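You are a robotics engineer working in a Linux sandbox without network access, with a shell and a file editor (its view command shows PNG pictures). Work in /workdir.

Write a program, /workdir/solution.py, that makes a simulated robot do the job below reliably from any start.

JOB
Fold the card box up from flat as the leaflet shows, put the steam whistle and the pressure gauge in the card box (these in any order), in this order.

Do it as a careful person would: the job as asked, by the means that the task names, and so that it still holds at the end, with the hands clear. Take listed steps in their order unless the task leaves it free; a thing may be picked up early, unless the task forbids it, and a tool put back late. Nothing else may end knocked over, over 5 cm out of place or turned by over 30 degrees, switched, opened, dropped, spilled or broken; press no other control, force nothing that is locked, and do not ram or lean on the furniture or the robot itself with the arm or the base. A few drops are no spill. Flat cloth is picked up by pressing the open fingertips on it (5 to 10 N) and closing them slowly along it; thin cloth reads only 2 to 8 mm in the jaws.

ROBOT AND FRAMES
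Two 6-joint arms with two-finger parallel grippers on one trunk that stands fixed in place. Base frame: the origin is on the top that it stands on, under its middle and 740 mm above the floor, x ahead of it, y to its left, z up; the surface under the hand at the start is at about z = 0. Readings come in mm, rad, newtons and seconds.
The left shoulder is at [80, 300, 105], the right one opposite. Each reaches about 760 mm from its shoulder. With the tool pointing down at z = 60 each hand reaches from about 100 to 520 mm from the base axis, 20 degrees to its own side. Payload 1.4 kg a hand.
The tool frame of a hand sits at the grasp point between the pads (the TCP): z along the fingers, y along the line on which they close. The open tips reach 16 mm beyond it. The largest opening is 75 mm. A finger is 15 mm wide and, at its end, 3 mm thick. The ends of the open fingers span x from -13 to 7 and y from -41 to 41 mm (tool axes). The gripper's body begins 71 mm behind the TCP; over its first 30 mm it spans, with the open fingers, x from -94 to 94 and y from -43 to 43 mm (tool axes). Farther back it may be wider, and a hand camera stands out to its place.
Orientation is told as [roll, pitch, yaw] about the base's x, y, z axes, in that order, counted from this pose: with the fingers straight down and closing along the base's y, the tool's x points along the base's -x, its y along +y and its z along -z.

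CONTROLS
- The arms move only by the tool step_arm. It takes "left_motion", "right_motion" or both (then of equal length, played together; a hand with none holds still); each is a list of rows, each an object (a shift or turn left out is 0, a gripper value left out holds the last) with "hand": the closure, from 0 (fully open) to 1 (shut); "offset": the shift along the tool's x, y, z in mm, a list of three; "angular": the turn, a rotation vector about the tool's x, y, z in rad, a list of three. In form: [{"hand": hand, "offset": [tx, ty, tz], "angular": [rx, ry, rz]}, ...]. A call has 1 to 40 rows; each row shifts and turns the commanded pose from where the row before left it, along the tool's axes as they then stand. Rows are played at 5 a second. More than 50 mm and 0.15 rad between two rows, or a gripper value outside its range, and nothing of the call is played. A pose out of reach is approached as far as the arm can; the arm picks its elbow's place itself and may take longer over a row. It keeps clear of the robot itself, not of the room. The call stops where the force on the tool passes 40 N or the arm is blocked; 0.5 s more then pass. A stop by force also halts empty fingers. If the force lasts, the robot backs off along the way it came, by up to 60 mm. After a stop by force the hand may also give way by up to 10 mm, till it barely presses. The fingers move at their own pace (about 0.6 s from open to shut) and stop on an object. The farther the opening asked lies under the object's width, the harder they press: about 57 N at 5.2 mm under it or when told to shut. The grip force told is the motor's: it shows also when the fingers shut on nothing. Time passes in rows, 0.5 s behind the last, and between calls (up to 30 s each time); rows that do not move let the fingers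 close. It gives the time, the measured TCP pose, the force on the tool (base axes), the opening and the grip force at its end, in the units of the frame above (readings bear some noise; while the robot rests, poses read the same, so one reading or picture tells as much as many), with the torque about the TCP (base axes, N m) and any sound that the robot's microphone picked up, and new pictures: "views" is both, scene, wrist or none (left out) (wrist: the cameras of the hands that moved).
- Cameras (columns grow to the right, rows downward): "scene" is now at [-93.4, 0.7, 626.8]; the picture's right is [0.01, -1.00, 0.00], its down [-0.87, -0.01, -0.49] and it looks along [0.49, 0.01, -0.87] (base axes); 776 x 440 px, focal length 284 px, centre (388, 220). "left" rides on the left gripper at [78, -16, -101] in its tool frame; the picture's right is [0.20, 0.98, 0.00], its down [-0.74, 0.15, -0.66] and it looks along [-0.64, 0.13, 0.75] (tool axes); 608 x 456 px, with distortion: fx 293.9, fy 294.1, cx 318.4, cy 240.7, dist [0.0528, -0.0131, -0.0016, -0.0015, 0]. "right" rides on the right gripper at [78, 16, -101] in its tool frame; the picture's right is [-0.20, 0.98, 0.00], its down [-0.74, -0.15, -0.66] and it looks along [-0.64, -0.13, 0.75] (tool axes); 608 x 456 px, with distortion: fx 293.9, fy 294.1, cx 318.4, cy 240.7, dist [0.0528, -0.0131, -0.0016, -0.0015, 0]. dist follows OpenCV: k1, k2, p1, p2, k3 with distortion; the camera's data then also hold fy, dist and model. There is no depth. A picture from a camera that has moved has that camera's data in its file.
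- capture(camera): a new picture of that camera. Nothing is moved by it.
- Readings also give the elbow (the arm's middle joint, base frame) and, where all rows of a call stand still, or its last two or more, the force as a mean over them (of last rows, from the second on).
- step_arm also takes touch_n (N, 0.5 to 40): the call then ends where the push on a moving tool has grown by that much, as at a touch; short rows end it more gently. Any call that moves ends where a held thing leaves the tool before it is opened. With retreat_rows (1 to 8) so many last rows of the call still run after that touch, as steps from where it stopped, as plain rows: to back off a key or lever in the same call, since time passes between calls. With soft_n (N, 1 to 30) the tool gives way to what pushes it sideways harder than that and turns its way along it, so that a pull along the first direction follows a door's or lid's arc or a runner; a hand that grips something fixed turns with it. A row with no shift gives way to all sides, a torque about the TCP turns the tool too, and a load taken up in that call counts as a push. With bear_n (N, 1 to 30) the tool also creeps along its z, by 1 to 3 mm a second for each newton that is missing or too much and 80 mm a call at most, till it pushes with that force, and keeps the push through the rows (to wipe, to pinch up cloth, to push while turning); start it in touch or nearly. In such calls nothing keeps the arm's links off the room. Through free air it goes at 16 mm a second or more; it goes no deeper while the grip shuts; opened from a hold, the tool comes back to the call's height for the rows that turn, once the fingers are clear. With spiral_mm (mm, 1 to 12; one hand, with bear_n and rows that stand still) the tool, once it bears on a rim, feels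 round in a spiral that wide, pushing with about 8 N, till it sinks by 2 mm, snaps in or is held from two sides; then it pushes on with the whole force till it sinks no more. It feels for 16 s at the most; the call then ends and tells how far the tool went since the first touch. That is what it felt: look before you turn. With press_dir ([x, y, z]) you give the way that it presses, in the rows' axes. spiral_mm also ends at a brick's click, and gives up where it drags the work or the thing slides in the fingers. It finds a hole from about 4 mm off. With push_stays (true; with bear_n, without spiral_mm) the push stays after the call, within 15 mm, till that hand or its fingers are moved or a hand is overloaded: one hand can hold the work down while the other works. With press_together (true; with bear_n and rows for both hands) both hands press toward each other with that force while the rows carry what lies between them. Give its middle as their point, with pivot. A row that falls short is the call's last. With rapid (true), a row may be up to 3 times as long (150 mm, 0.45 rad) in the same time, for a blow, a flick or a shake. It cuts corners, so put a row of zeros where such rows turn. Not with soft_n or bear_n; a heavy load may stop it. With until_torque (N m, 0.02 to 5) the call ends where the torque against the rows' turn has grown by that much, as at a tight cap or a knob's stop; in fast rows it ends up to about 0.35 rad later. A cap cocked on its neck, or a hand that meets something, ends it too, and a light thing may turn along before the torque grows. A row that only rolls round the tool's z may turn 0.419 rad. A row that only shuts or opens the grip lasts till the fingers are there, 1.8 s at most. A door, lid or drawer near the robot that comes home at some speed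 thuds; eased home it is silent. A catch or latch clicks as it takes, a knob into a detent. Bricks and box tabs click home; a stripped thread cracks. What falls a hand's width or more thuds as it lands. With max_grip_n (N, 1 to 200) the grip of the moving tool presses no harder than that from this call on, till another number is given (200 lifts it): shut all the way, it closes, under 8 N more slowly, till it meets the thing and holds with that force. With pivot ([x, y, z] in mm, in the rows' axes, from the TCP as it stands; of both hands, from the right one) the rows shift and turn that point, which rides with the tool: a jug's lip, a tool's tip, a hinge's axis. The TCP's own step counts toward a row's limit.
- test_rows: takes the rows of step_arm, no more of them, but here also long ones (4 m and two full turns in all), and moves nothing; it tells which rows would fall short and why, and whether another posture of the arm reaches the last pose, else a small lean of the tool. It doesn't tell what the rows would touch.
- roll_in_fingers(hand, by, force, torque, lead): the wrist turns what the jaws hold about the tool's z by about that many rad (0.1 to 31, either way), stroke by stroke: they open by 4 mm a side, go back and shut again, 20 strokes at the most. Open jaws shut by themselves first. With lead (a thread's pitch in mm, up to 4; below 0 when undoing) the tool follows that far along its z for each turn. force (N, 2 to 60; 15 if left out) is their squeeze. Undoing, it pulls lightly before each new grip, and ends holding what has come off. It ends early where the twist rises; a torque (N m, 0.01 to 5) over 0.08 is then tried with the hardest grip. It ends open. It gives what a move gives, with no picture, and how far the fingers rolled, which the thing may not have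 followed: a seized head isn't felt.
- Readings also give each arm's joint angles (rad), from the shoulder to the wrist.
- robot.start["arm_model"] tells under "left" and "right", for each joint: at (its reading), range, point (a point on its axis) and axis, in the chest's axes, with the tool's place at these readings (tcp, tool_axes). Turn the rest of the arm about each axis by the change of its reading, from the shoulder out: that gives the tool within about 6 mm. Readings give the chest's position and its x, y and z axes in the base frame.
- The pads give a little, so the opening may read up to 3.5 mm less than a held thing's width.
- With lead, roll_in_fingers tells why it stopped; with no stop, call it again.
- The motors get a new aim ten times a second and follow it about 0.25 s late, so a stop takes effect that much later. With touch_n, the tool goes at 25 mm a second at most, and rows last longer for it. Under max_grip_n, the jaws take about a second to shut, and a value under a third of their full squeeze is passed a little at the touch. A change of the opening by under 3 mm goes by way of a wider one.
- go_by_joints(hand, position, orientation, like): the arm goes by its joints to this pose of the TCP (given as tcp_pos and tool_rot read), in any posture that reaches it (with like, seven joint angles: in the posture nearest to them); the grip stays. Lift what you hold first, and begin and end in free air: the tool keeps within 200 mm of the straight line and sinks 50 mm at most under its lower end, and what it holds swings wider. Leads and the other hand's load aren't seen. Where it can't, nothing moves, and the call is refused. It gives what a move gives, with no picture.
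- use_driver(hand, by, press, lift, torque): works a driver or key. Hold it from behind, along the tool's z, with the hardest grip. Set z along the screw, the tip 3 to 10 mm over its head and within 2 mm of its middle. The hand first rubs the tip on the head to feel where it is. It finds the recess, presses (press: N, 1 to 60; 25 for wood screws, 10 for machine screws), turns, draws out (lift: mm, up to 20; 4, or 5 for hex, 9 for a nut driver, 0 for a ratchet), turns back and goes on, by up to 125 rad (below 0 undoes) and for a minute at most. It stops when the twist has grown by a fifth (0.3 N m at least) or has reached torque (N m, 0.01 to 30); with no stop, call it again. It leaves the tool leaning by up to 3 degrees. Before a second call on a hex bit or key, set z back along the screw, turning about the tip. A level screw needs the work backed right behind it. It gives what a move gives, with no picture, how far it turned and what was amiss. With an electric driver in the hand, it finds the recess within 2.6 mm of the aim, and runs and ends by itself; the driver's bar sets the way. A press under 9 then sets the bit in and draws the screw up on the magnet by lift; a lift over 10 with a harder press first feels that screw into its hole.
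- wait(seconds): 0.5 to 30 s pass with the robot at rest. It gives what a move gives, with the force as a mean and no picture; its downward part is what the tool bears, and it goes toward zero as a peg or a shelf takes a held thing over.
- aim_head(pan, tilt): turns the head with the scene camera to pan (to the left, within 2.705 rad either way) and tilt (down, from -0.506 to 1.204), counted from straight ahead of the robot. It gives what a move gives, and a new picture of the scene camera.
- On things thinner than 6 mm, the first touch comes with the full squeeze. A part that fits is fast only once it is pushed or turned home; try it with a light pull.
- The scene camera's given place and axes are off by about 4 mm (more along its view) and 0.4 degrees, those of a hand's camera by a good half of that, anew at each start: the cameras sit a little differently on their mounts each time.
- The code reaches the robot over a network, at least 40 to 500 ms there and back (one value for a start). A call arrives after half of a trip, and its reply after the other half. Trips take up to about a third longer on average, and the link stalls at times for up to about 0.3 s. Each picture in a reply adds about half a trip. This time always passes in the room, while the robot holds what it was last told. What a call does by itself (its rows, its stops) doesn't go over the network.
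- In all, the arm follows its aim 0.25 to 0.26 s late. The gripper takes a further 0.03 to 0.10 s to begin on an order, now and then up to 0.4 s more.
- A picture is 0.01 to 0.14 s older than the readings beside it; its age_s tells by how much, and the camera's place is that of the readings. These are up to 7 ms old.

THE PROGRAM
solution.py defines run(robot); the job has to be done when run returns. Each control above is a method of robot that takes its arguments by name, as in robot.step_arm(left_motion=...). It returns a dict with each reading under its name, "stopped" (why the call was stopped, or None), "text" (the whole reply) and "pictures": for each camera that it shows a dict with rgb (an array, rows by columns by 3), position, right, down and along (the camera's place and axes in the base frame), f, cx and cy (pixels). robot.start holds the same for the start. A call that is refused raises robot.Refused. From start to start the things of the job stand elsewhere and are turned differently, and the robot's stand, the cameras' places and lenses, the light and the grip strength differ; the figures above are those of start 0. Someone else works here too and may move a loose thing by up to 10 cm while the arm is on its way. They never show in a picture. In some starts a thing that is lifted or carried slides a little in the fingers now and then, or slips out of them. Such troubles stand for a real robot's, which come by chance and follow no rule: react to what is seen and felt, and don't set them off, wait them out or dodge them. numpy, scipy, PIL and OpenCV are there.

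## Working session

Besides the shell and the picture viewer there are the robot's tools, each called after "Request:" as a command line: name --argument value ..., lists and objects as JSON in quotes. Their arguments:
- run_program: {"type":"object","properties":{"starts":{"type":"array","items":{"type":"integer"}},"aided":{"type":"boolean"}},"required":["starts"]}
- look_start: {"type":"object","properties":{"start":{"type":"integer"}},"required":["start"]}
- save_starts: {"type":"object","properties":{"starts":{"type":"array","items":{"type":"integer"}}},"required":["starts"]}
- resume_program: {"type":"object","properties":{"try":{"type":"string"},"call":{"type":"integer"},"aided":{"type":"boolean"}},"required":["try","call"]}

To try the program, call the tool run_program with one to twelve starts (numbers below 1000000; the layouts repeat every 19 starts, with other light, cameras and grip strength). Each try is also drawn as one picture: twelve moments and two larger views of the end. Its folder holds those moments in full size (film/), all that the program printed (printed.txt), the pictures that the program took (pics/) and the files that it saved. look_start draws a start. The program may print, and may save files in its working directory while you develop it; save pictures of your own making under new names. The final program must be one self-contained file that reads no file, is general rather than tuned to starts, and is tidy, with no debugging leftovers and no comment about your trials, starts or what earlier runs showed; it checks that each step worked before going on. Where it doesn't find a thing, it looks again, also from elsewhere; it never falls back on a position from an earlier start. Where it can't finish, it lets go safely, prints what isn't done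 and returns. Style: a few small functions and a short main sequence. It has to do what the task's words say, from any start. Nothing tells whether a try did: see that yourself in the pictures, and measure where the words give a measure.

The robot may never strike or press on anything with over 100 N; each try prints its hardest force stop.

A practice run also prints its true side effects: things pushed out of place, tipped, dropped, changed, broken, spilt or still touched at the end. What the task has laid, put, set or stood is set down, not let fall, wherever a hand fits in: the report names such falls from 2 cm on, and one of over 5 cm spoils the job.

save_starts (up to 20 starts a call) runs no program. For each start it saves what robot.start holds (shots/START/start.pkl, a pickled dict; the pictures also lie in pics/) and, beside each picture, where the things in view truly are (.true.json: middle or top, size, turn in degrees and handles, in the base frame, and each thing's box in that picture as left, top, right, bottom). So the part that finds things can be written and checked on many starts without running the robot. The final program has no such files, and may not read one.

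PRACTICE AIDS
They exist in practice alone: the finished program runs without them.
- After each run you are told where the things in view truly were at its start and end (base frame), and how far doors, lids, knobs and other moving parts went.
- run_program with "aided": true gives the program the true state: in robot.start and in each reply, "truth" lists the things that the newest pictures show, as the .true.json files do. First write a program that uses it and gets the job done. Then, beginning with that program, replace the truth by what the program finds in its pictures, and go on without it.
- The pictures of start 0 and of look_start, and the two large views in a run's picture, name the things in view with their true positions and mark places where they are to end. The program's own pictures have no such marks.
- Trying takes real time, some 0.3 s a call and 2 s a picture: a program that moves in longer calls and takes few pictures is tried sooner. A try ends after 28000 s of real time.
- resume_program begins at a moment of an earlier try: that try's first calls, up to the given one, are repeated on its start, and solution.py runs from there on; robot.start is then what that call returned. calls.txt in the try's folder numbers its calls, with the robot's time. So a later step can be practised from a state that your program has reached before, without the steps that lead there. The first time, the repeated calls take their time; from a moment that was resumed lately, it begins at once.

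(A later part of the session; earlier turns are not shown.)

Request:
run_program --starts '[61,69,70,71,72,73,74,75,76,77,78,79]' --aided true

```text
start 61: the program ran to its end; ended at 916 s after 545 calls; force stops 3, the hardest at 40 N; side effects: none; picture: runs/053_start61/film.png
truly, at the start (base frame, mm): card box middle [265.0, -60.0, 2.0], turned -18.0 degrees; steam whistle middle [350.0, 212.0, 14.0], turned -61.0 degrees; card box inside top [267.0, -57.0, 3.0], turned -18.0 degrees; pressure gauge middle [383.0, -317.0, 12.0], turned 111.0 degrees; card box right front ear middle [351.0, -176.0, 2.0], turned to 0.0 degrees (shut 90.0, open 0.0); card box right inner wall middle [429.0, -113.0, 2.0], turned to 0.0 degrees (shut 90.0, open 0.0); card box right wall top middle [403.0, -105.0, 2.0], turned to 0.0 degrees (shut 90.0, open 0.0); card box right outer wall middle [377.0, -96.0, 2.0], turned to 0.0 degrees (shut 90.0, open 0.0); card box front wall middle [239.0, -142.0, 2.0], turned to 0.0 degrees (shut 90.0, open 0.0); card box right back ear middle [402.0, -16.0, 2.0], turned to 0.0 degrees (shut 90.0, open 0.0); box leaflet middle [568.0, -34.0, 133.0], turned -88.0 degrees; card box back wall middle [292.0, 21.0, 2.0], turned to 0.0 degrees (shut 90.0, open 0.0); card box left back ear middle [180.0, 56.0, 2.0], turned to 0.0 degrees (shut 90.0, open 0.0); card box left front ear middle [128.0, -105.0, 2.0], turned to 0.0 degrees (shut 90.0, open 0.0); card box left outer wall middle [154.0, -24.0, 2.0], turned to 0.0 degrees (shut 90.0, open 0.0); card box left wall top middle [128.0, -16.0, 2.0], turned to 0.0 degrees (shut 90.0, open 0.0)
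truly, at the end (base frame, mm): card box middle [256.0, -12.0, 1.0], turned -93.0 degrees; steam whistle middle [230.0, -7.0, 17.0], turned 177.0 degrees; card box inside top [260.0, -12.0, 3.0], turned -93.0 degrees; pressure gauge middle [274.0, -31.0, 14.0], turned -159.0 degrees; card box right wall top middle [251.0, -102.0, 49.0], turned to 92.9 degrees (shut 90.0, open 0.0); card box left wall top middle [260.0, 78.0, 49.0], turned to 92.7 degrees (shut 90.0, open 0.0); card box right outer wall middle [251.0, -105.0, 26.0], turned to 89.4 degrees (shut 90.0, open 0.0); card box left outer wall middle [260.0, 81.0, 26.0], turned to 89.4 degrees (shut 90.0, open 0.0); card box right inner wall middle [251.0, -98.0, 26.0], turned to 86.2 degrees (shut 90.0, open 0.0); card box left inner wall middle [260.0, 74.0, 26.0], turned to 86.4 degrees (shut 90.0, open 0.0); card box right front ear middle [216.0, -100.0, 24.0], turned to 89.5 degrees (shut 90.0, open 0.0); card box back wall middle [317.0, -15.0, 26.0], turned to 91.3 degrees (shut 90.0, open 0.0); card box front wall middle [194.0, -9.0, 26.0], turned to 89.5 degrees (shut 90.0, open 0.0); box leaflet middle [568.0, -34.0, 133.0], turned -88.0 degrees
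truly, parts that move: card box right front ear turns from 90 (shut) to 0 (open) degrees: 0 at the start, -74.6 to 156.3 on the way, 89.5 at the end; card box right inner wall turns from 90 (shut) to 0 (open) degrees: 0 at the start, 0 to 110.9 on the way, 86.2 at the end; card box right wall top turns from 90 (shut) to 0 (open) degrees: 0 at the start, -0.3 to 98.7 on the way, 92.9 at the end; card box right outer wall turns from 90 (shut) to 0 (open) degrees: 0 at the start, -0.2 to 90.6 on the way, 89.4 at the end; card box front wall turns from 90 (shut) to 0 (open) degrees: 0 at the start, 0 to 159.7 on the way, 89.5 at the end; card box right back ear turns from 90 (shut) to 0 (open) degrees: 0 at the start, -78.9 to 163.2 on the way, 89.5 at the end; card box back wall turns from 90 (shut) to 0 (open) degrees: 0 at the start, -0.1 to 161.3 on the way, 91.3 at the end; card box left back ear turns from 90 (shut) to 0 (open) degrees: 0 at the start, -78.9 to 165.9 on the way, 89.5 at the end

start 69: the program ran to its end; ended at 946 s after 535 calls; force stops 2, the hardest at 40 N; side effects: none; picture: runs/053_start69/film.png
truly, at the start (base frame, mm): card box middle [315.0, -48.0, 2.0], turned -81.0 degrees; steam whistle middle [347.0, 215.0, 14.0], turned -134.0 degrees; card box inside top [319.0, -48.0, 3.0], turned -81.0 degrees; pressure gauge middle [471.0, -187.0, 12.0], turned -78.0 degrees; card box right inner wall middle [342.0, -218.0, 2.0], turned to 0.0 degrees (shut 90.0, open 0.0); card box right wall top middle [338.0, -191.0, 2.0], turned to 0.0 degrees (shut 90.0, open 0.0); card box right outer wall middle [333.0, -164.0, 2.0], turned to 0.0 degrees (shut 90.0, open 0.0); card box right back ear middle [416.0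, -150.0, 2.0], turned to 0.0 degrees (shut 90.0, open 0.0); card box right front ear middle [250.0, -177.0, 2.0], turned to 0.0 degrees (shut 90.0, open 0.0); card box left inner wall middle [288.0, 121.0, 2.0], turned to 0.0 degrees (shut 90.0, open 0.0); card box left back ear middle [380.0, 80.0, 2.0], turned to 0.0 degrees (shut 90.0, open 0.0); box leaflet middle [554.0, 96.0, 133.0], turned -97.0 degrees; card box left wall top middle [292.0, 95.0, 2.0], turned to 0.0 degrees (shut 90.0, open 0.0); card box left outer wall middle [296.0, 68.0, 2.0], turned to 0.0 degrees (shut 90.0, open 0.0); card box back wall middle [399.0, -35.0, 2.0], turned to 0.0 degrees (shut 90.0, open 0.0); card box front wall middle [230.0, -62.0, 2.0], turned to 0.0 degrees (shut 90.0, open 0.0)
truly, at the end (base frame, mm): card box middle [246.0, 10.0, 1.0], turned -84.0 degrees; steam whistle middle [221.0, 10.0, 17.0], turned -175.0 degrees; card box inside top [250.0, 11.0, 3.0], turned -84.0 degrees; pressure gauge middle [266.0, 18.0, 14.0], turned -149.0 degrees; card box left wall top middle [237.0, 100.0, 49.0], turned to 92.2 degrees (shut 90.0, open 0.0); card box left outer wall middle [236.0, 103.0, 26.0], turned to 89.4 degrees (shut 90.0, open 0.0); card box right wall top middle [254.0, -79.0, 49.0], turned to 92.6 degrees (shut 90.0, open 0.0); card box left inner wall middle [237.0, 96.0, 26.0], turned to 86.9 degrees (shut 90.0, open 0.0); card box right outer wall middle [255.0, -83.0, 26.0], turned to 89.4 degrees (shut 90.0, open 0.0); card box right inner wall middle [254.0, -76.0, 26.0], turned to 86.5 degrees (shut 90.0, open 0.0); card box right front ear middle [220.0, -83.0, 25.0], turned to 89.5 degrees (shut 90.0, open 0.0); card box back wall middle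 [307.0, 16.0, 26.0], turned to 89.9 degrees (shut 90.0, open 0.0); card box front wall middle [184.0, 4.0, 26.0], turned to 89.3 degrees (shut 90.0, open 0.0); box leaflet middle [554.0, 96.0, 133.0], turned -97.0 degrees
truly, parts that move: card box right inner wall turns from 90 (shut) to 0 (open) degrees: 0 at the start, -0.4 to 110.9 on the way, 86.5 at the end; card box right wall top turns from 90 (shut) to 0 (open) degrees: 0 at the start, -0.4 to 98.7 on the way, 92.6 at the end; card box right outer wall turns from 90 (shut) to 0 (open) degrees: 0 at the start, -0.2 to 90.6 on the way, 89.4 at the end; card box right back ear turns from 90 (shut) to 0 (open) degrees: 0 at the start, -78.9 to 165.3 on the way, 89.5 at the end; card box right front ear turns from 90 (shut) to 0 (open) degrees: 0 at the start, -68.8 to 162.8 on the way, 89.5 at the end; card box left inner wall turns from 90 (shut) to 0 (open) degrees: 0 at the start, 0 to 111.1 on the way, 86.9 at the end; card box left back ear turns from 90 (shut) to 0 (open) degrees: 0 at the start, -78.9 to 159.9 on the way, 89.5 at the end; card box left wall top turns from 90 (shut) to 0 (open) degrees: 0 at the start, -0.2 to 96.6 on the way, 92.2 at the end

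start 70: the program ran to its end; ended at 924 s after 495 calls; force stops 2, the hardest at 40 N; side effects: none; picture: runs/053_start70/film.png
truly, at the start (base frame, mm): card box middle [237.0, 11.0, 2.0], turned 97.0 degrees; steam whistle middle [372.0, 417.0, 14.0], turned 135.0 degrees; card box inside top [234.0, 11.0, 3.0], turned 97.0 degrees; pressure gauge middle [183.0, -227.0, 12.0], turned -135.0 degrees; card box right front ear middle [306.0, 138.0, 2.0], turned to 0.0 degrees (shut 90.0, open 0.0); card box left inner wall middle [260.0, -159.0, 2.0], turned to 0.0 degrees (shut 90.0, open 0.0); box leaflet middle [587.0, 146.0, 133.0], turned -80.0 degrees; card box left front ear middle [336.0, -94.0, 2.0], turned to 0.0 degrees (shut 90.0, open 0.0); card box right inner wall middle [215.0, 181.0, 2.0], turned to 0.0 degrees (shut 90.0, open 0.0); card box left wall top middle [256.0, -133.0, 2.0], turned to 0.0 degrees (shut 90.0, open 0.0); card box right wall top middle [219.0, 155.0, 2.0], turned to 0.0 degrees (shut 90.0, open 0.0); card box left outer wall middle [253.0, -105.0, 2.0], turned to 0.0 degrees (shut 90.0, open 0.0); card box right outer wall middle [222.0, 128.0, 2.0], turned to 0.0 degrees (shut 90.0, open 0.0); card box front wall middle [322.0, 22.0, 2.0], turned to 0.0 degrees (shut 90.0, open 0.0); card box left back ear middle [169.0, -116.0, 2.0], turned to 0.0 degrees (shut 90.0, open 0.0); card box right back ear middle [139.0, 116.0, 2.0], turned to 0.0 degrees (shut 90.0, open 0.0)
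truly, at the end (base frame, mm): card box middle [263.0, -3.0, 1.0], turned 89.0 degrees; steam whistle middle [289.0, 6.0, 17.0], turned -1.0 degrees; card box inside top [260.0, -3.0, 3.0], turned 89.0 degrees; pressure gauge middle [236.0, -11.0, 14.0], turned -29.0 degrees; card box left wall top middle [261.0, -93.0, 49.0], turned to 93.4 degrees (shut 90.0, open 0.0); card box left outer wall middle [261.0, -96.0, 26.0], turned to 89.4 degrees (shut 90.0, open 0.0); card box left front ear middle [296.0, -94.0, 24.0], turned to 89.5 degrees (shut 90.0, open 0.0); card box right wall top middle [266.0, 88.0, 49.0], turned to 93.0 degrees (shut 90.0, open 0.0); card box left inner wall middle [261.0, -89.0, 25.0], turned to 85.7 degrees (shut 90.0, open 0.0); card box right outer wall middle [266.0, 91.0, 26.0], turned to 89.4 degrees (shut 90.0, open 0.0); card box left back ear middle [227.0, -92.0, 24.0], turned to 89.5 degrees (shut 90.0, open 0.0); card box right front ear middle [300.0, 87.0, 24.0], turned to 89.5 degrees (shut 90.0, open 0.0); card box right inner wall middle [266.0, 84.0, 26.0], turned to 86.1 degrees (shut 90.0, open 0.0); card box front wall middle [325.0, -4.0, 26.0], turned to 90.6 degrees (shut 90.0, open 0.0); card box back wall middle [202.0, -1.0, 26.0], turned to 91.1 degrees (shut 90.0, open 0.0); box leaflet middle [587.0, 146.0, 133.0], turned -80.0 degrees
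truly, parts that move: card box right front ear turns from 90 (shut) to 0 (open) degrees: 0 at the start, -77.2 to 167.1 on the way, 89.5 at the end; card box left inner wall turns from 90 (shut) to 0 (open) degrees: 0 at the start, -0.3 to 111 on the way, 85.7 at the end; card box left front ear turns from 90 (shut) to 0 (open) degrees: 0 at the start, -77.2 to 161.5 on the way, 89.5 at the end; card box right inner wall turns from 90 (shut) to 0 (open) degrees: 0 at the start, -0.3 to 111 on the way, 86.1 at the end; card box left wall top turns from 90 (shut) to 0 (open) degrees: 0 at the start, -0.5 to 98.7 on the way, 93.4 at the end; card box right wall top turns from 90 (shut) to 0 (open) degrees: 0 at the start, -0.1 to 98.9 on the way, 93 at the end; card box left outer wall turns from 90 (shut) to 0 (open) degrees: 0 at the start, -0.2 to 90.6 on the way, 89.4 at the end; card box right outer wall turns from 90 (shut) to 0 (open) degrees: 0 at the start, -0.2 to 91.3 on the way, 89.4 at the end

start 71: the program ran to its end; ended at 794 s after 457 calls; force stops 0; side effects: none; picture: runs/053_start71/film.png
truly, at the start (base frame, mm): card box middle [260.0, 81.0, 2.0], turned 125.0 degrees; steam whistle middle [446.0, 265.0, 14.0], turned 82.0 degrees; card box inside top [256.0, 78.0, 3.0], turned 125.0 degrees; pressure gauge middle [199.0, -224.0, 12.0], turned -82.0 degrees; card box right front ear middle [261.0, 225.0, 2.0], turned to 0.0 degrees (shut 90.0, open 0.0); card box front wall middle [330.0, 130.0, 2.0], turned to 0.0 degrees (shut 90.0, open 0.0); card box right outer wall middle [192.0, 176.0, 2.0], turned to 0.0 degrees (shut 90.0, open 0.0); card box left inner wall middle [359.0, -60.0, 2.0], turned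 to 0.0 degrees (shut 90.0, open 0.0); card box right wall top middle [176.0, 199.0, 2.0], turned to 0.0 degrees (shut 90.0, open 0.0); card box right inner wall middle [161.0, 221.0, 2.0], turned to 0.0 degrees (shut 90.0, open 0.0); card box left front ear middle [396.0, 34.0, 2.0], turned to 0.0 degrees (shut 90.0, open 0.0); card box left wall top middle [343.0, -38.0, 2.0], turned to 0.0 degrees (shut 90.0, open 0.0); card box left back ear middle [258.0, -64.0, 2.0], turned to 0.0 degrees (shut 90.0, open 0.0); box leaflet middle [570.0, -34.0, 133.0], turned -71.0 degrees; card box left outer wall middle [328.0, -15.0, 2.0], turned to 0.0 degrees (shut 90.0, open 0.0); card box right back ear middle [123.0, 127.0, 2.0], turned to 0.0 degrees (shut 90.0, open 0.0)
truly, at the end (base frame, mm): card box middle [255.0, 5.0, 1.0], turned 89.0 degrees; steam whistle middle [229.0, 11.0, 17.0], turned 1.0 degrees; card box inside top [251.0, 5.0, 3.0], turned 89.0 degrees; pressure gauge middle [275.0, -5.0, 14.0], turned -25.0 degrees; card box right wall top middle [257.0, 95.0, 49.0], turned to 92.9 degrees (shut 90.0, open 0.0); card box right outer wall middle [257.0, 99.0, 26.0], turned to 89.4 degrees (shut 90.0, open 0.0); card box left wall top middle [253.0, -85.0, 49.0], turned to 93.1 degrees (shut 90.0, open 0.0); card box right inner wall middle [257.0, 91.0, 26.0], turned to 86.3 degrees (shut 90.0, open 0.0); card box left outer wall middle [253.0, -88.0, 26.0], turned to 89.4 degrees (shut 90.0, open 0.0); card box left inner wall middle [253.0, -81.0, 26.0], turned to 86.0 degrees (shut 90.0, open 0.0); card box left back ear middle [218.0, -84.0, 24.0], turned to 89.5 degrees (shut 90.0, open 0.0); card box front wall middle [316.0, 4.0, 26.0],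 turned to 90.5 degrees (shut 90.0, open 0.0); card box back wall middle [194.0, 6.0, 26.0], turned to 90.3 degrees (shut 90.0, open 0.0); box leaflet middle [570.0, -34.0, 133.0], turned -71.0 degrees
truly, parts that move: card box right front ear turns from 90 (shut) to 0 (open) degrees: 0 at the start, -78.9 to 166 on the way, 89.5 at the end; card box front wall turns from 90 (shut) to 0 (open) degrees: 0 at the start, 0 to 161.1 on the way, 90.5 at the end; card box right outer wall turns from 90 (shut) to 0 (open) degrees: 0 at the start, -0.2 to 90.7 on the way, 89.4 at the end; card box left inner wall turns from 90 (shut) to 0 (open) degrees: 0 at the start, -0.2 to 111.3 on the way, 86 at the end; card box right wall top turns from 90 (shut) to 0 (open) degrees: 0 at the start, -0.8 to 98.8 on the way, 92.9 at the end; card box right inner wall turns from 90 (shut) to 0 (open) degrees: 0 at the start, 0 to 107.8 on the way, 86.3 at the end; card box left front ear turns from 90 (shut) to 0 (open) degrees: 0 at the start, -78.9 to 162.2 on the way, 89.5 at the end; card box left wall top turns from 90 (shut) to 0 (open) degrees: 0 at the start, -0.2 to 99.1 on the way, 93.1 at the end

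start 72: the program ran to its end; ended at 851 s after 435 calls; force stops 0; side effects: none; picture: runs/053_start72/film.png
truly, at the start (base frame, mm): card box middle [233.0, 8.0, 2.0], turned 107.0 degrees; steam whistle middle [365.0, 311.0, 14.0], turned -45.0 degrees; card box inside top [229.0, 7.0, 3.0], turned 107.0 degrees; pressure gauge middle [310.0, -278.0, 12.0], turned -6.0 degrees; card box left inner wall middle [283.0, -156.0, 2.0], turned to 0.0 degrees (shut 90.0, open 0.0); box leaflet middle [488.0, -70.0, 133.0], turned -92.0 degrees; card box left wall top middle [275.0, -130.0, 2.0], turned to 0.0 degrees (shut 90.0, open 0.0); card box left front ear middle [347.0, -79.0, 2.0], turned to 0.0 degrees (shut 90.0, open 0.0); card box left outer wall middle [267.0, -104.0, 2.0], turned to 0.0 degrees (shut 90.0, open 0.0); card box right front ear middle [280.0, 145.0, 2.0], turned to 0.0 degrees (shut 90.0, open 0.0); card box left back ear middle [186.0, -128.0, 2.0], turned to 0.0 degrees (shut 90.0, open 0.0); card box right inner wall middle [183.0, 173.0, 2.0], turned to 0.0 degrees (shut 90.0, open 0.0); card box right wall top middle [191.0, 147.0, 2.0], turned to 0.0 degrees (shut 90.0, open 0.0); card box right outer wall middle [199.0, 121.0, 2.0], turned to 0.0 degrees (shut 90.0, open 0.0); card box front wall middle [315.0, 33.0, 2.0], turned to 0.0 degrees (shut 90.0, open 0.0); card box back wall middle [151.0, -17.0, 2.0], turned to 0.0 degrees (shut 90.0, open 0.0)
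truly, at the end (base frame, mm): card box middle [251.0, -2.0, 1.0], turned 87.0 degrees; steam whistle middle [226.0, 1.0, 17.0], turned 178.0 degrees; card box inside top [247.0, -1.0, 3.0], turned 87.0 degrees; pressure gauge middle [270.0, -10.0, 14.0], turned -29.0 degrees; card box right wall top middle [255.0, 89.0, 50.0], turned to 87.4 degrees (shut 90.0, open 0.0); card box left wall top middle [247.0, -92.0, 49.0], turned to 93.3 degrees (shut 90.0, open 0.0); card box right outer wall middle [255.0, 92.0, 26.0], turned to 89.4 degrees (shut 90.0, open 0.0); card box left outer wall middle [247.0, -95.0, 26.0], turned to 89.4 degrees (shut 90.0, open 0.0); card box right inner wall middle [255.0, 85.0, 26.0], turned to 91.7 degrees (shut 90.0, open 0.0); card box left inner wall middle [247.0, -88.0, 25.0], turned to 85.8 degrees (shut 90.0, open 0.0); card box left back ear middle [213.0, -90.0, 24.0], turned to 89.5 degrees (shut 90.0, open 0.0); box leaflet middle [505.0, -67.0, 133.0], turned -94.0 degrees; card box front wall middle [313.0, -4.0, 26.0], turned to 89.8 degrees (shut 90.0, open 0.0); card box back wall middle [190.0, 1.0, 26.0], turned to 90.3 degrees (shut 90.0, open 0.0)
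truly, parts that move: card box left inner wall turns from 90 (shut) to 0 (open) degrees: 0 at the start, -0.2 to 111.2 on the way, 85.8 at the end; card box left wall top turns from 90 (shut) to 0 (open) degrees: 0 at the start, 0 to 98.2 on the way, 93.3 at the end; card box left front ear turns from 90 (shut) to 0 (open) degrees: 0 at the start, -40.6 to 162.1 on the way, 89.5 at the end; card box left outer wall turns from 90 (shut) to 0 (open) degrees: 0 at the start, -0.1 to 90.6 on the way, 89.4 at the end; card box right front ear turns from 90 (shut) to 0 (open) degrees: 0 at the start, -40.6 to 165 on the way, 89.5 at the end; card box left back ear turns from 90 (shut) to 0 (open) degrees: 0 at the start, -77.4 to 161.2 on the way, 89.5 at the end; card box right inner wall turns from 90 (shut) to 0 (open) degrees: 0 at the start, -0.5 to 110.1 on the way, 91.7 at the end; card box right wall top turns from 90 (shut) to 0 (open) degrees: 0 at the start, 0 to 98.5 on the way, 87.4 at the end

start 73: the program ran to its end; ended at 743 s after 433 calls; force stops 0; side effects: none; picture: runs/053_start73/film.png
truly, at the start (base frame, mm): card box middle [217.0, 136.0, 2.0], turned 79.0 degrees; steam whistle middle [312.0, 404.0, 14.0], turned 113.0 degrees; card box inside top [213.0, 137.0, 3.0], turned 79.0 degrees; pressure gauge middle [332.0, -162.0, 12.0], turned -3.0 degrees; card box right front ear middle [323.0, 234.0, 2.0], turned to 0.0 degrees (shut 90.0, open 0.0); box leaflet middle [497.0, 149.0, 133.0], turned -90.0 degrees; card box right inner wall middle [251.0, 305.0, 2.0], turned to 0.0 degrees (shut 90.0, open 0.0); card box right wall top middle [246.0, 278.0, 2.0], turned to 0.0 degrees (shut 90.0, open 0.0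); card box right outer wall middle [240.0, 251.0, 2.0], turned to 0.0 degrees (shut 90.0, open 0.0); card box front wall middle [301.0, 120.0, 2.0], turned to 0.0 degrees (shut 90.0, open 0.0); card box right back ear middle [157.0, 267.0, 2.0], turned to 0.0 degrees (shut 90.0, open 0.0); card box back wall middle [133.0, 153.0, 2.0], turned to 0.0 degrees (shut 90.0, open 0.0); card box left front ear middle [277.0, 5.0, 2.0], turned to 0.0 degrees (shut 90.0, open 0.0); card box left inner wall middle [184.0, -32.0, 2.0], turned to 0.0 degrees (shut 90.0, open 0.0); card box left outer wall middle [195.0, 21.0, 2.0], turned to 0.0 degrees (shut 90.0, open 0.0); card box left wall top middle [189.0, -6.0, 2.0], turned to 0.0 degrees (shut 90.0, open 0.0)
truly, at the end (base frame, mm): card box middle [260.0, -4.0, 1.0], turned 87.0 degrees; steam whistle middle [236.0, 1.0, 17.0], turned -3.0 degrees; card box inside top [256.0, -4.0, 3.0], turned 87.0 degrees; pressure gauge middle [279.0, -11.0, 14.0], turned -33.0 degrees; card box left wall top middle [255.0, -94.0, 49.0], turned to 89.6 degrees (shut 90.0, open 0.0); card box right wall top middle [265.0, 86.0, 49.0], turned to 92.3 degrees (shut 90.0, open 0.0); card box left outer wall middle [254.0, -98.0, 26.0], turned to 89.4 degrees (shut 90.0, open 0.0); card box right outer wall middle [265.0, 89.0, 26.0], turned to 89.4 degrees (shut 90.0, open 0.0); card box left inner wall middle [255.0, -90.0, 26.0], turned to 89.5 degrees (shut 90.0, open 0.0); card box right inner wall middle [264.0, 82.0, 26.0], turned to 86.9 degrees (shut 90.0, open 0.0); card box left back ear middle [220.0, -92.0, 24.0], turned to 89.5 degrees (shut 90.0, open 0.0); box leaflet middle [497.0, 149.0, 133.0], turned -90.0 degrees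; card box front wall middle [321.0, -8.0, 26.0], turned to 89.9 degrees (shut 90.0, open 0.0); card box back wall middle [198.0, -1.0, 26.0], turned to 89.8 degrees (shut 90.0, open 0.0)
truly, parts that move: card box right front ear turns from 90 (shut) to 0 (open) degrees: 0 at the start, -77.1 to 164.4 on the way, 89.5 at the end; card box right inner wall turns from 90 (shut) to 0 (open) degrees: 0 at the start, -0.2 to 109.8 on the way, 86.9 at the end; card box right wall top turns from 90 (shut) to 0 (open) degrees: 0 at the start, -0.3 to 98.6 on the way, 92.3 at the end; card box right outer wall turns from 90 (shut) to 0 (open) degrees: 0 at the start, -0.2 to 91.1 on the way, 89.4 at the end; card box front wall turns from 90 (shut) to 0 (open) degrees: 0 at the start, 0 to 160.7 on the way, 89.9 at the end; card box right back ear turns from 90 (shut) to 0 (open) degrees: 0 at the start, -78.8 to 163.7 on the way, 89.5 at the end; card box back wall turns from 90 (shut) to 0 (open) degrees: 0 at the start, 0 to 161.2 on the way, 89.8 at the end; card box left front ear turns from 90 (shut) to 0 (open) degrees: 0 at the start, -77.1 to 161.5 on the way, 89.5 at the end

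start 74: the program ran to its end; ended at 806 s after 496 calls; force stops 1, the hardest at 40 N; side effects: none; picture: runs/053_start74/film.png
truly, at the start (base frame, mm): card box middle [398.0, -71.0, 2.0], turned -108.0 degrees; steam whistle middle [253.0, 229.0, 14.0], turned -43.0 degrees; card box inside top [401.0, -72.0, 3.0], turned -108.0 degrees; pressure gauge middle [186.0, -236.0, 12.0], turned -96.0 degrees; card box right inner wall middle [344.0, -234.0, 2.0], turned to 0.0 degrees (shut 90.0, open 0.0); card box right back ear middle [441.0, -209.0, 2.0], turned to 0.0 degrees (shut 90.0, open 0.0); card box right wall top middle [352.0, -209.0, 2.0], turned to 0.0 degrees (shut 90.0, open 0.0); card box right outer wall middle [361.0, -183.0, 2.0], turned to 0.0 degrees (shut 90.0, open 0.0); card box right front ear middle [281.0, -156.0, 2.0], turned to 0.0 degrees (shut 90.0, open 0.0); card box left inner wall middle [452.0, 92.0, 2.0], turned to 0.0 degrees (shut 90.0, open 0.0); card box back wall middle [479.0, -98.0, 2.0], turned to 0.0 degrees (shut 90.0, open 0.0); card box left front ear middle [354.0, 66.0, 2.0], turned to 0.0 degrees (shut 90.0, open 0.0); card box left wall top middle [443.0, 66.0, 2.0], turned to 0.0 degrees (shut 90.0, open 0.0); card box left outer wall middle [435.0, 40.0, 2.0], turned to 0.0 degrees (shut 90.0, open 0.0); card box front wall middle [316.0, -44.0, 2.0], turned to 0.0 degrees (shut 90.0, open 0.0); box leaflet middle [637.0, -69.0, 133.0], turned -91.0 degrees
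truly, at the end (base frame, mm): card box middle [262.0, -1.0, 1.0], turned -93.0 degrees; steam whistle middle [288.0, 0.0, 17.0], turned 177.0 degrees; card box inside top [266.0, -1.0, 3.0], turned -93.0 degrees; pressure gauge middle [241.0, 17.0, 14.0], turned 20.0 degrees; card box right wall top middle [258.0, -91.0, 49.0], turned to 91.8 degrees (shut 90.0, open 0.0); card box left wall top middle [266.0, 89.0, 49.0], turned to 93.3 degrees (shut 90.0, open 0.0); card box right back ear middle [292.0, -93.0, 24.0], turned to 89.5 degrees (shut 90.0, open 0.0); card box right outer wall middle [258.0, -94.0, 26.0], turned to 89.4 degrees (shut 90.0, open 0.0); card box left outer wall middle [266.0, 92.0, 26.0], turned to 89.4 degrees (shut 90.0, open 0.0); card box right inner wall middle [258.0, -87.0, 26.0], turned to 87.3 degrees (shut 90.0, open 0.0); card box left back ear middle [301.0, 87.0, 24.0], turned to 89.5 degrees (shut 90.0, open 0.0); card box left inner wall middle [266.0, 85.0, 25.0], turned to 85.8 degrees (shut 90.0, open 0.0); card box back wall middle [323.0, -4.0, 26.0], turned to 90.2 degrees (shut 90.0, open 0.0); card box front wall middle [201.0, 2.0, 26.0], turned to 90.5 degrees (shut 90.0, open 0.0); box leaflet middle [637.0, -69.0, 133.0], turned -91.0 degrees
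truly, parts that move: card box right inner wall turns from 90 (shut) to 0 (open) degrees: 0 at the start, -0.2 to 111.1 on the way, 87.3 at the end; card box right back ear turns from 90 (shut) to 0 (open) degrees: 0 at the start, -78.4 to 158 on the way, 89.5 at the end; card box right wall top turns from 90 (shut) to 0 (open) degrees: 0 at the start, -0.1 to 99.5 on the way, 91.8 at the end; card box right outer wall turns from 90 (shut) to 0 (open) degrees: 0 at the start, -0.3 to 90.6 on the way, 89.4 at the end; card box right front ear turns from 90 (shut) to 0 (open) degrees: 0 at the start, -78.7 to 164.6 on the way, 89.5 at the end; card box left inner wall turns from 90 (shut) to 0 (open) degrees: 0 at the start, -0.3 to 110.9 on the way, 85.8 at the end; card box back wall turns from 90 (shut) to 0 (open) degrees: 0 at the start, 0 to 161 on the way, 90.2 at the end; card box left front ear turns from 90 (shut) to 0 (open) degrees: 0 at the start, -78.7 to 166.9 on the way, 89.5 at the end

start 75: the program ran to its end; ended at 819 s after 500 calls; force stops 2, the hardest at 40 N; side effects: none; picture: runs/053_start75/film.png
truly, at the start (base frame, mm): card box middle [234.0, 42.0, 2.0], turned -59.0 degrees; steam whistle middle [361.0, 258.0, 14.0], turned 136.0 degrees; card box inside top [238.0, 45.0, 3.0], turned -59.0 degrees; pressure gauge middle [193.0, -176.0, 12.0], turned 24.0 degrees; card box left back ear middle [245.0, 186.0, 2.0], turned to 0.0 degrees (shut 90.0, open 0.0); card box right inner wall middle [323.0, -104.0, 2.0], turned to 0.0 degrees (shut 90.0, open 0.0); card box back wall middle [307.0, 87.0, 2.0], turned to 0.0 degrees (shut 90.0, open 0.0); card box right wall top middle [309.0, -81.0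, 2.0], turned to 0.0 degrees (shut 90.0, open 0.0); card box right outer wall middle [295.0, -58.0, 2.0], turned to 0.0 degrees (shut 90.0, open 0.0); card box right front ear middle [223.0, -101.0, 2.0], turned to 0.0 degrees (shut 90.0, open 0.0); card box left wall top middle [159.0, 166.0, 2.0], turned to 0.0 degrees (shut 90.0, open 0.0); card box left outer wall middle [173.0, 143.0, 2.0], turned to 0.0 degrees (shut 90.0, open 0.0); card box left inner wall middle [145.0, 189.0, 2.0], turned to 0.0 degrees (shut 90.0, open 0.0); card box right back ear middle [367.0, -14.0, 2.0], turned to 0.0 degrees (shut 90.0, open 0.0); box leaflet middle [575.0, -37.0, 133.0], turned -102.0 degrees; card box left front ear middle [101.0, 98.0, 2.0], turned to 0.0 degrees (shut 90.0, open 0.0)
truly, at the end (base frame, mm): card box middle [249.0, -8.0, 1.0], turned -92.0 degrees; steam whistle middle [223.0, -2.0, 17.0], turned -2.0 degrees; card box inside top [253.0, -8.0, 3.0], turned -92.0 degrees; pressure gauge middle [268.0, 0.0, 14.0], turned -159.0 degrees; card box right wall top middle [246.0, -98.0, 49.0], turned to 92.9 degrees (shut 90.0, open 0.0); card box right outer wall middle [246.0, -101.0, 26.0], turned to 89.4 degrees (shut 90.0, open 0.0); card box right inner wall middle [246.0, -94.0, 26.0], turned to 86.2 degrees (shut 90.0, open 0.0); card box left wall top middle [251.0, 83.0, 49.0], turned to 92.0 degrees (shut 90.0, open 0.0); card box right front ear middle [211.0, -97.0, 25.0], turned to 89.5 degrees (shut 90.0, open 0.0); card box left outer wall middle [251.0, 86.0, 26.0], turned to 89.4 degrees (shut 90.0, open 0.0); card box left inner wall middle [251.0, 79.0, 26.0], turned to 87.1 degrees (shut 90.0, open 0.0); card box back wall middle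 [311.0, -9.0, 26.0], turned to 88.8 degrees (shut 90.0, open 0.0); card box front wall middle [187.0, -6.0, 26.0], turned to 89.2 degrees (shut 90.0, open 0.0); box leaflet middle [575.0, -37.0, 133.0], turned -102.0 degrees
truly, parts that move: card box left back ear turns from 90 (shut) to 0 (open) degrees: 0 at the start, -75.3 to 161.5 on the way, 89.5 at the end; card box right inner wall turns from 90 (shut) to 0 (open) degrees: 0 at the start, 0 to 110.1 on the way, 86.2 at the end; card box back wall turns from 90 (shut) to 0 (open) degrees: 0 at the start, 0 to 160.4 on the way, 88.8 at the end; card box right wall top turns from 90 (shut) to 0 (open) degrees: 0 at the start, -0.8 to 98.7 on the way, 92.9 at the end; card box right outer wall turns from 90 (shut) to 0 (open) degrees: 0 at the start, -0.1 to 90.6 on the way, 89.4 at the end; card box right front ear turns from 90 (shut) to 0 (open) degrees: 0 at the start, -71.1 to 163 on the way, 89.5 at the end; card box left wall top turns from 90 (shut) to 0 (open) degrees: 0 at the start, 0 to 98.6 on the way, 92 at the end; card box left outer wall turns from 90 (shut) to 0 (open) degrees: 0 at the start, -0.2 to 91.3 on the way, 89.4 at the end

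start 76: the program ran to its end; ended at 708 s after 405 calls; force stops 0; side effects: none; picture: runs/053_start76/film.png
truly, at the start (base frame, mm): card box middle [286.0, -50.0, 2.0], turned -73.0 degrees; steam whistle middle [429.0, 269.0, 14.0], turned 179.0 degrees; card box inside top [290.0, -49.0, 3.0], turned -73.0 degrees; pressure gauge middle [302.0, -314.0, 12.0], turned -52.0 degrees; card box right inner wall middle [335.0, -214.0, 2.0], turned to 0.0 degrees (shut 90.0, open 0.0); card box right wall top middle [327.0, -189.0, 2.0], turned to 0.0 degrees (shut 90.0, open 0.0); card box right outer wall middle [319.0, -162.0, 2.0], turned to 0.0 degrees (shut 90.0, open 0.0); card box right back ear middle [400.0, -138.0, 2.0], turned to 0.0 degrees (shut 90.0, open 0.0); card box right front ear middle [238.0, -186.0, 2.0], turned to 0.0 degrees (shut 90.0, open 0.0); card box left back ear middle [333.0, 86.0, 2.0], turned to 0.0 degrees (shut 90.0, open 0.0); card box left inner wall middle [237.0, 115.0, 2.0], turned to 0.0 degrees (shut 90.0, open 0.0); card box left wall top middle [244.0, 89.0, 2.0], turned to 0.0 degrees (shut 90.0, open 0.0); card box back wall middle [368.0, -25.0, 2.0], turned to 0.0 degrees (shut 90.0, open 0.0); card box left outer wall middle [252.0, 63.0, 2.0], turned to 0.0 degrees (shut 90.0, open 0.0); card box front wall middle [204.0, -74.0, 2.0], turned to 0.0 degrees (shut 90.0, open 0.0); box leaflet middle [605.0, 37.0, 133.0], turned -88.0 degrees
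truly, at the end (base frame, mm): card box middle [262.0, -9.0, 1.0], turned -90.0 degrees; steam whistle middle [235.0, -11.0, 17.0], turned 2.0 degrees; card box inside top [266.0, -9.0, 3.0], turned -90.0 degrees; pressure gauge middle [280.0, -16.0, 14.0], turned -23.0 degrees; card box right wall top middle [262.0, -99.0, 49.0], turned to 93.4 degrees (shut 90.0, open 0.0); card box left wall top middle [262.0, 81.0, 49.0], turned to 92.8 degrees (shut 90.0, open 0.0); card box right outer wall middle [262.0, -102.0, 26.0], turned to 89.4 degrees (shut 90.0, open 0.0); card box left outer wall middle [262.0, 85.0, 26.0], turned to 89.4 degrees (shut 90.0, open 0.0); card box right inner wall middle [262.0, -95.0, 25.0], turned to 85.8 degrees (shut 90.0, open 0.0); card box left inner wall middle [262.0, 78.0, 26.0], turned to 86.4 degrees (shut 90.0, open 0.0); card box right front ear middle [228.0, -99.0, 24.0], turned to 89.5 degrees (shut 90.0, open 0.0); card box back wall middle [323.0, -9.0, 26.0], turned to 90.9 degrees (shut 90.0, open 0.0); card box front wall middle [201.0, -9.0, 26.0], turned to 90.6 degrees (shut 90.0, open 0.0); box leaflet middle [605.0, 37.0, 133.0], turned -88.0 degrees
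truly, parts that move: card box right inner wall turns from 90 (shut) to 0 (open) degrees: 0 at the start, 0 to 110.6 on the way, 85.8 at the end; card box right wall top turns from 90 (shut) to 0 (open) degrees: 0 at the start, -0.9 to 98.7 on the way, 93.4 at the end; card box right outer wall turns from 90 (shut) to 0 (open) degrees: 0 at the start, -0.2 to 90.6 on the way, 89.4 at the end; card box right back ear turns from 90 (shut) to 0 (open) degrees: 0 at the start, -78.8 to 164.6 on the way, 89.5 at the end; card box right front ear turns from 90 (shut) to 0 (open) degrees: 0 at the start, -73.6 to 162.9 on the way, 89.5 at the end; card box left back ear turns from 90 (shut) to 0 (open) degrees: 0 at the start, -78.8 to 166.7 on the way, 89.5 at the end; card box left inner wall turns from 90 (shut) to 0 (open) degrees: 0 at the start, -0.3 to 111 on the way, 86.4 at the end; card box left wall top turns from 90 (shut) to 0 (open) degrees: 0 at the start, 0 to 98.7 on the way, 92.8 at the end

start 77: the program ran to its end; ended at 810 s after 443 calls; force stops 0; side effects: none; picture: runs/053_start77/film.png
truly, at the start (base frame, mm): card box middle [372.0, -99.0, 2.0], turned -112.0 degrees; steam whistle middle [199.0, 165.0, 14.0], turned 126.0 degrees; card box inside top [376.0, -101.0, 3.0], turned -112.0 degrees; pressure gauge middle [307.0, -394.0, 12.0], turned 142.0 degrees; card box right back ear middle [407.0, -239.0, 2.0], turned to 0.0 degrees (shut 90.0, open 0.0); card box right inner wall middle [308.0, -259.0, 2.0], turned to 0.0 degrees (shut 90.0, open 0.0); card box right wall top middle [318.0, -234.0, 2.0], turned to 0.0 degrees (shut 90.0, open 0.0); card box right outer wall middle [328.0, -208.0, 2.0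], turned to 0.0 degrees (shut 90.0, open 0.0); card box back wall middle [452.0, -131.0, 2.0], turned to -0.0 degrees (shut 90.0, open 0.0); card box right front ear middle [250.0, -176.0, 2.0], turned to 0.0 degrees (shut 90.0, open 0.0); card box left inner wall middle [436.0, 60.0, 2.0], turned to 0.0 degrees (shut 90.0, open 0.0); card box front wall middle [293.0, -67.0, 2.0], turned to 0.0 degrees (shut 90.0, open 0.0); card box left wall top middle [426.0, 35.0, 2.0], turned to 0.0 degrees (shut 90.0, open 0.0); card box left front ear middle [337.0, 41.0, 2.0], turned to 0.0 degrees (shut 90.0, open 0.0); box leaflet middle [609.0, -69.0, 133.0], turned -95.0 degrees; card box left outer wall middle [416.0, 10.0, 2.0], turned to 0.0 degrees (shut 90.0, open 0.0)
truly, at the end (base frame, mm): card box middle [265.0, -5.0, 1.0], turned -91.0 degrees; steam whistle middle [239.0, -5.0, 17.0], turned -1.0 degrees; card box inside top [269.0, -5.0, 3.0], turned -91.0 degrees; pressure gauge middle [292.0, -14.0, 14.0], turned 26.0 degrees; card box right wall top middle [264.0, -95.0, 49.0], turned to 93.4 degrees (shut 90.0, open 0.0); card box right outer wall middle [263.0, -99.0, 26.0], turned to 89.4 degrees (shut 90.0, open 0.0); card box left wall top middle [267.0, 85.0, 49.0], turned to 93.2 degrees (shut 90.0, open 0.0); card box right inner wall middle [264.0, -92.0, 25.0], turned to 85.8 degrees (shut 90.0, open 0.0); card box left outer wall middle [267.0, 88.0, 26.0], turned to 89.4 degrees (shut 90.0, open 0.0); card box left back ear middle [301.0, 84.0, 24.0], turned to 89.5 degrees (shut 90.0, open 0.0); card box right front ear middle [229.0, -95.0, 24.0], turned to 89.5 degrees (shut 90.0, open 0.0); card box left inner wall middle [267.0, 81.0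, 26.0], turned to 86.0 degrees (shut 90.0, open 0.0); card box back wall middle [326.0, -6.0, 26.0], turned to 91.1 degrees (shut 90.0, open 0.0); card box front wall middle [204.0, -4.0, 26.0], turned to 90.5 degrees (shut 90.0, open 0.0); box leaflet middle [609.0, -69.0, 133.0], turned -95.0 degrees
truly, parts that move: card box right back ear turns from 90 (shut) to 0 (open) degrees: 0 at the start, -78.6 to 158.5 on the way, 89.5 at the end; card box right inner wall turns from 90 (shut) to 0 (open) degrees: 0 at the start, -0.4 to 111.2 on the way, 85.8 at the end; card box right wall top turns from 90 (shut) to 0 (open) degrees: 0 at the start, -0.2 to 98.6 on the way, 93.4 at the end; card box right outer wall turns from 90 (shut) to 0 (open) degrees: 0 at the start, -0.2 to 90.6 on the way, 89.4 at the end; card box back wall turns from 90 (shut) to 0 (open) degrees: -0 at the start, -0 to 161 on the way, 91.1 at the end; card box right front ear turns from 90 (shut) to 0 (open) degrees: 0 at the start, -78.9 to 159 on the way, 89.5 at the end; card box left inner wall turns from 90 (shut) to 0 (open) degrees: 0 at the start, 0 to 110.8 on the way, 86 at the end; card box front wall turns from 90 (shut) to 0 (open) degrees: 0 at the start, 0 to 161.4 on the way, 90.5 at the end

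start 78: the program ran to its end; ended at 983 s after 519 calls; force stops 0; side effects: none; picture: runs/053_start78/film.png
truly, at the start (base frame, mm): card box middle [336.0, -112.0, 2.0], turned 111.0 degrees; steam whistle middle [310.0, 263.0, 14.0], turned 117.0 degrees; card box inside top [333.0, -114.0, 3.0], turned 111.0 degrees; pressure gauge middle [421.0, -334.0, 12.0], turned -8.0 degrees; card box left inner wall middle [398.0, -272.0, 2.0], turned to 0.0 degrees (shut 90.0, open 0.0); card box left wall top middle [389.0, -247.0, 2.0], turned to 0.0 degrees (shut 90.0, open 0.0); card box left outer wall middle [379.0, -222.0, 2.0], turned to 0.0 degrees (shut 90.0, open 0.0); card box left back ear middle [300.0, -252.0, 2.0], turned to 0.0 degrees (shut 90.0, open 0.0); card box left front ear middle [457.0, -191.0, 2.0], turned to 0.0 degrees (shut 90.0, open 0.0); card box back wall middle [256.0, -143.0, 2.0], turned to 0.0 degrees (shut 90.0, open 0.0); card box front wall middle [416.0, -81.0, 2.0], turned to 0.0 degrees (shut 90.0, open 0.0); card box right front ear middle [373.0, 27.0, 2.0], turned to 0.0 degrees (shut 90.0, open 0.0); card box right inner wall middle [274.0, 48.0, 2.0], turned to 0.0 degrees (shut 90.0, open 0.0); box leaflet middle [608.0, -60.0, 133.0], turned -85.0 degrees; card box right wall top middle [284.0, 23.0, 2.0], turned to 0.0 degrees (shut 90.0, open 0.0); card box right outer wall middle [294.0, -3.0, 2.0], turned to 0.0 degrees (shut 90.0, open 0.0)
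truly, at the end (base frame, mm): card box middle [274.0, 2.0, 1.0], turned 91.0 degrees; steam whistle middle [301.0, 5.0, 17.0], turned 0.0 degrees; card box inside top [270.0, 2.0, 3.0], turned 91.0 degrees; pressure gauge middle [245.0, -7.0, 14.0], turned -28.0 degrees; card box right wall top middle [274.0, 92.0, 49.0], turned to 93.3 degrees (shut 90.0, open 0.0); card box left wall top middle [275.0, -88.0, 49.0], turned to 93.4 degrees (shut 90.0, open 0.0); card box right outer wall middle [274.0, 96.0, 26.0], turned to 89.4 degrees (shut 90.0, open 0.0); card box left outer wall middle [275.0, -92.0, 26.0], turned to 89.4 degrees (shut 90.0, open 0.0); card box left front ear middle [310.0, -88.0, 24.0], turned to 89.5 degrees (shut 90.0, open 0.0); card box right inner wall middle [274.0, 88.0, 25.0], turned to 85.9 degrees (shut 90.0, open 0.0); card box left inner wall middle [275.0, -84.0, 25.0], turned to 85.7 degrees (shut 90.0, open 0.0); card box front wall middle [336.0, 3.0, 26.0], turned to 89.5 degrees (shut 90.0, open 0.0); card box back wall middle [213.0, 1.0, 26.0], turned to 89.1 degrees (shut 90.0, open 0.0); box leaflet middle [608.0, -60.0, 133.0], turned -85.0 degrees
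truly, parts that move: card box left inner wall turns from 90 (shut) to 0 (open) degrees: 0 at the start, 0 to 110.6 on the way, 85.7 at the end; card box left wall top turns from 90 (shut) to 0 (open) degrees: 0 at the start, -0.2 to 98.4 on the way, 93.4 at the end; card box left outer wall turns from 90 (shut) to 0 (open) degrees: 0 at the start, -0.2 to 90.6 on the way, 89.4 at the end; card box left back ear turns from 90 (shut) to 0 (open) degrees: 0 at the start, -47.6 to 166.1 on the way, 89.5 at the end; card box left front ear turns from 90 (shut) to 0 (open) degrees: 0 at the start, -70.4 to 169.5 on the way, 89.5 at the end; card box back wall turns from 90 (shut) to 0 (open) degrees: 0 at the start, 0 to 151.5 on the way, 89.1 at the end; card box front wall turns from 90 (shut) to 0 (open) degrees: 0 at the start, 0 to 159.5 on the way, 89.5 at the end; card box right front ear turns from 90 (shut) to 0 (open) degrees: 0 at the start, -70.4 to 162.3 on the way, 89.5 at the end

start 79: the program ran to its end; ended at 758 s after 450 calls; force stops 0; side effects: none; picture: runs/053_start79/film.png
truly, at the start (base frame, mm): card box middle [313.0, 13.0, 2.0], turned 117.0 degrees; steam whistle middle [263.0, 331.0, 14.0], turned -137.0 degrees; card box inside top [310.0, 11.0, 3.0], turned 117.0 degrees; pressure gauge middle [306.0, -239.0, 12.0], turned 147.0 degrees; card box right front ear middle [336.0, 155.0, 2.0], turned to 0.0 degrees (shut 90.0, open 0.0); card box left inner wall middle [391.0, -140.0, 2.0], turned to 0.0 degrees (shut 90.0, open 0.0); card box left wall top middle [379.0, -116.0, 2.0], turned to 0.0 degrees (shut 90.0, open 0.0); card box left back ear middle [291.0, -129.0, 2.0], turned to 0.0 degrees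 (shut 90.0, open 0.0); card box right inner wall middle [236.0, 166.0, 2.0], turned to 0.0 degrees (shut 90.0, open 0.0); card box left outer wall middle [366.0, -92.0, 2.0], turned to 0.0 degrees (shut 90.0, open 0.0); card box right wall top middle [248.0, 142.0, 2.0], turned to 0.0 degrees (shut 90.0, open 0.0); card box right outer wall middle [260.0, 118.0, 2.0], turned to 0.0 degrees (shut 90.0, open 0.0); card box front wall middle [390.0, 52.0, 2.0], turned to 0.0 degrees (shut 90.0, open 0.0); card box left front ear middle [441.0, -53.0, 2.0], turned to 0.0 degrees (shut 90.0, open 0.0); box leaflet middle [590.0, 96.0, 133.0], turned -87.0 degrees; card box right back ear middle [185.0, 79.0, 2.0], turned to 0.0 degrees (shut 90.0, open 0.0)
truly, at the end (base frame, mm): card box middle [259.0, -9.0, 1.0], turned 89.0 degrees; steam whistle middle [231.0, -7.0, 17.0], turned 179.0 degrees; card box inside top [255.0, -9.0, 3.0], turned 89.0 degrees; pressure gauge middle [282.0, -17.0, 14.0], turned 25.0 degrees; card box left wall top middle [257.0, -100.0, 49.0], turned to 93.4 degrees (shut 90.0, open 0.0); card box left outer wall middle [256.0, -103.0, 26.0], turned to 89.4 degrees (shut 90.0, open 0.0); card box left inner wall middle [257.0, -96.0, 25.0], turned to 85.8 degrees (shut 90.0, open 0.0); card box right wall top middle [261.0, 81.0, 49.0], turned to 93.3 degrees (shut 90.0, open 0.0); card box left back ear middle [221.0, -99.0, 25.0], turned to 89.5 degrees (shut 90.0, open 0.0); card box right outer wall middle [261.0, 84.0, 26.0], turned to 89.4 degrees (shut 90.0, open 0.0); card box right inner wall middle [261.0, 77.0, 25.0], turned to 85.8 degrees (shut 90.0, open 0.0); card box front wall middle [320.0, -11.0, 26.0], turned to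 90.8 degrees (shut 90.0, open 0.0); card box back wall middle [197.0, -8.0, 26.0], turned to 88.7 degrees (shut 90.0, open 0.0); box leaflet middle [590.0, 96.0, 133.0], turned -87.0 degrees
truly, parts that move: card box right front ear turns from 90 (shut) to 0 (open) degrees: 0 at the start, -78.8 to 166.6 on the way, 89.5 at the end; card box left inner wall turns from 90 (shut) to 0 (open) degrees: 0 at the start, -0.1 to 110.4 on the way, 85.8 at the end; card box left wall top turns from 90 (shut) to 0 (open) degrees: 0 at the start, -0.4 to 98.8 on the way, 93.4 at the end; card box left back ear turns from 90 (shut) to 0 (open) degrees: 0 at the start, -77.8 to 162.5 on the way, 89.5 at the end; card box right inner wall turns from 90 (shut) to 0 (open) degrees: 0 at the start, -0.3 to 109.6 on the way, 85.8 at the end; card box left outer wall turns from 90 (shut) to 0 (open) degrees: 0 at the start, -0.2 to 90.6 on the way, 89.4 at the end; card box right wall top turns from 90 (shut) to 0 (open) degrees: 0 at the start, -0.5 to 98.8 on the way, 93.3 at the end; card box right outer wall turns from 90 (shut) to 0 (open) degrees: 0 at the start, -0.2 to 91.5 on the way, 89.4 at the end
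```

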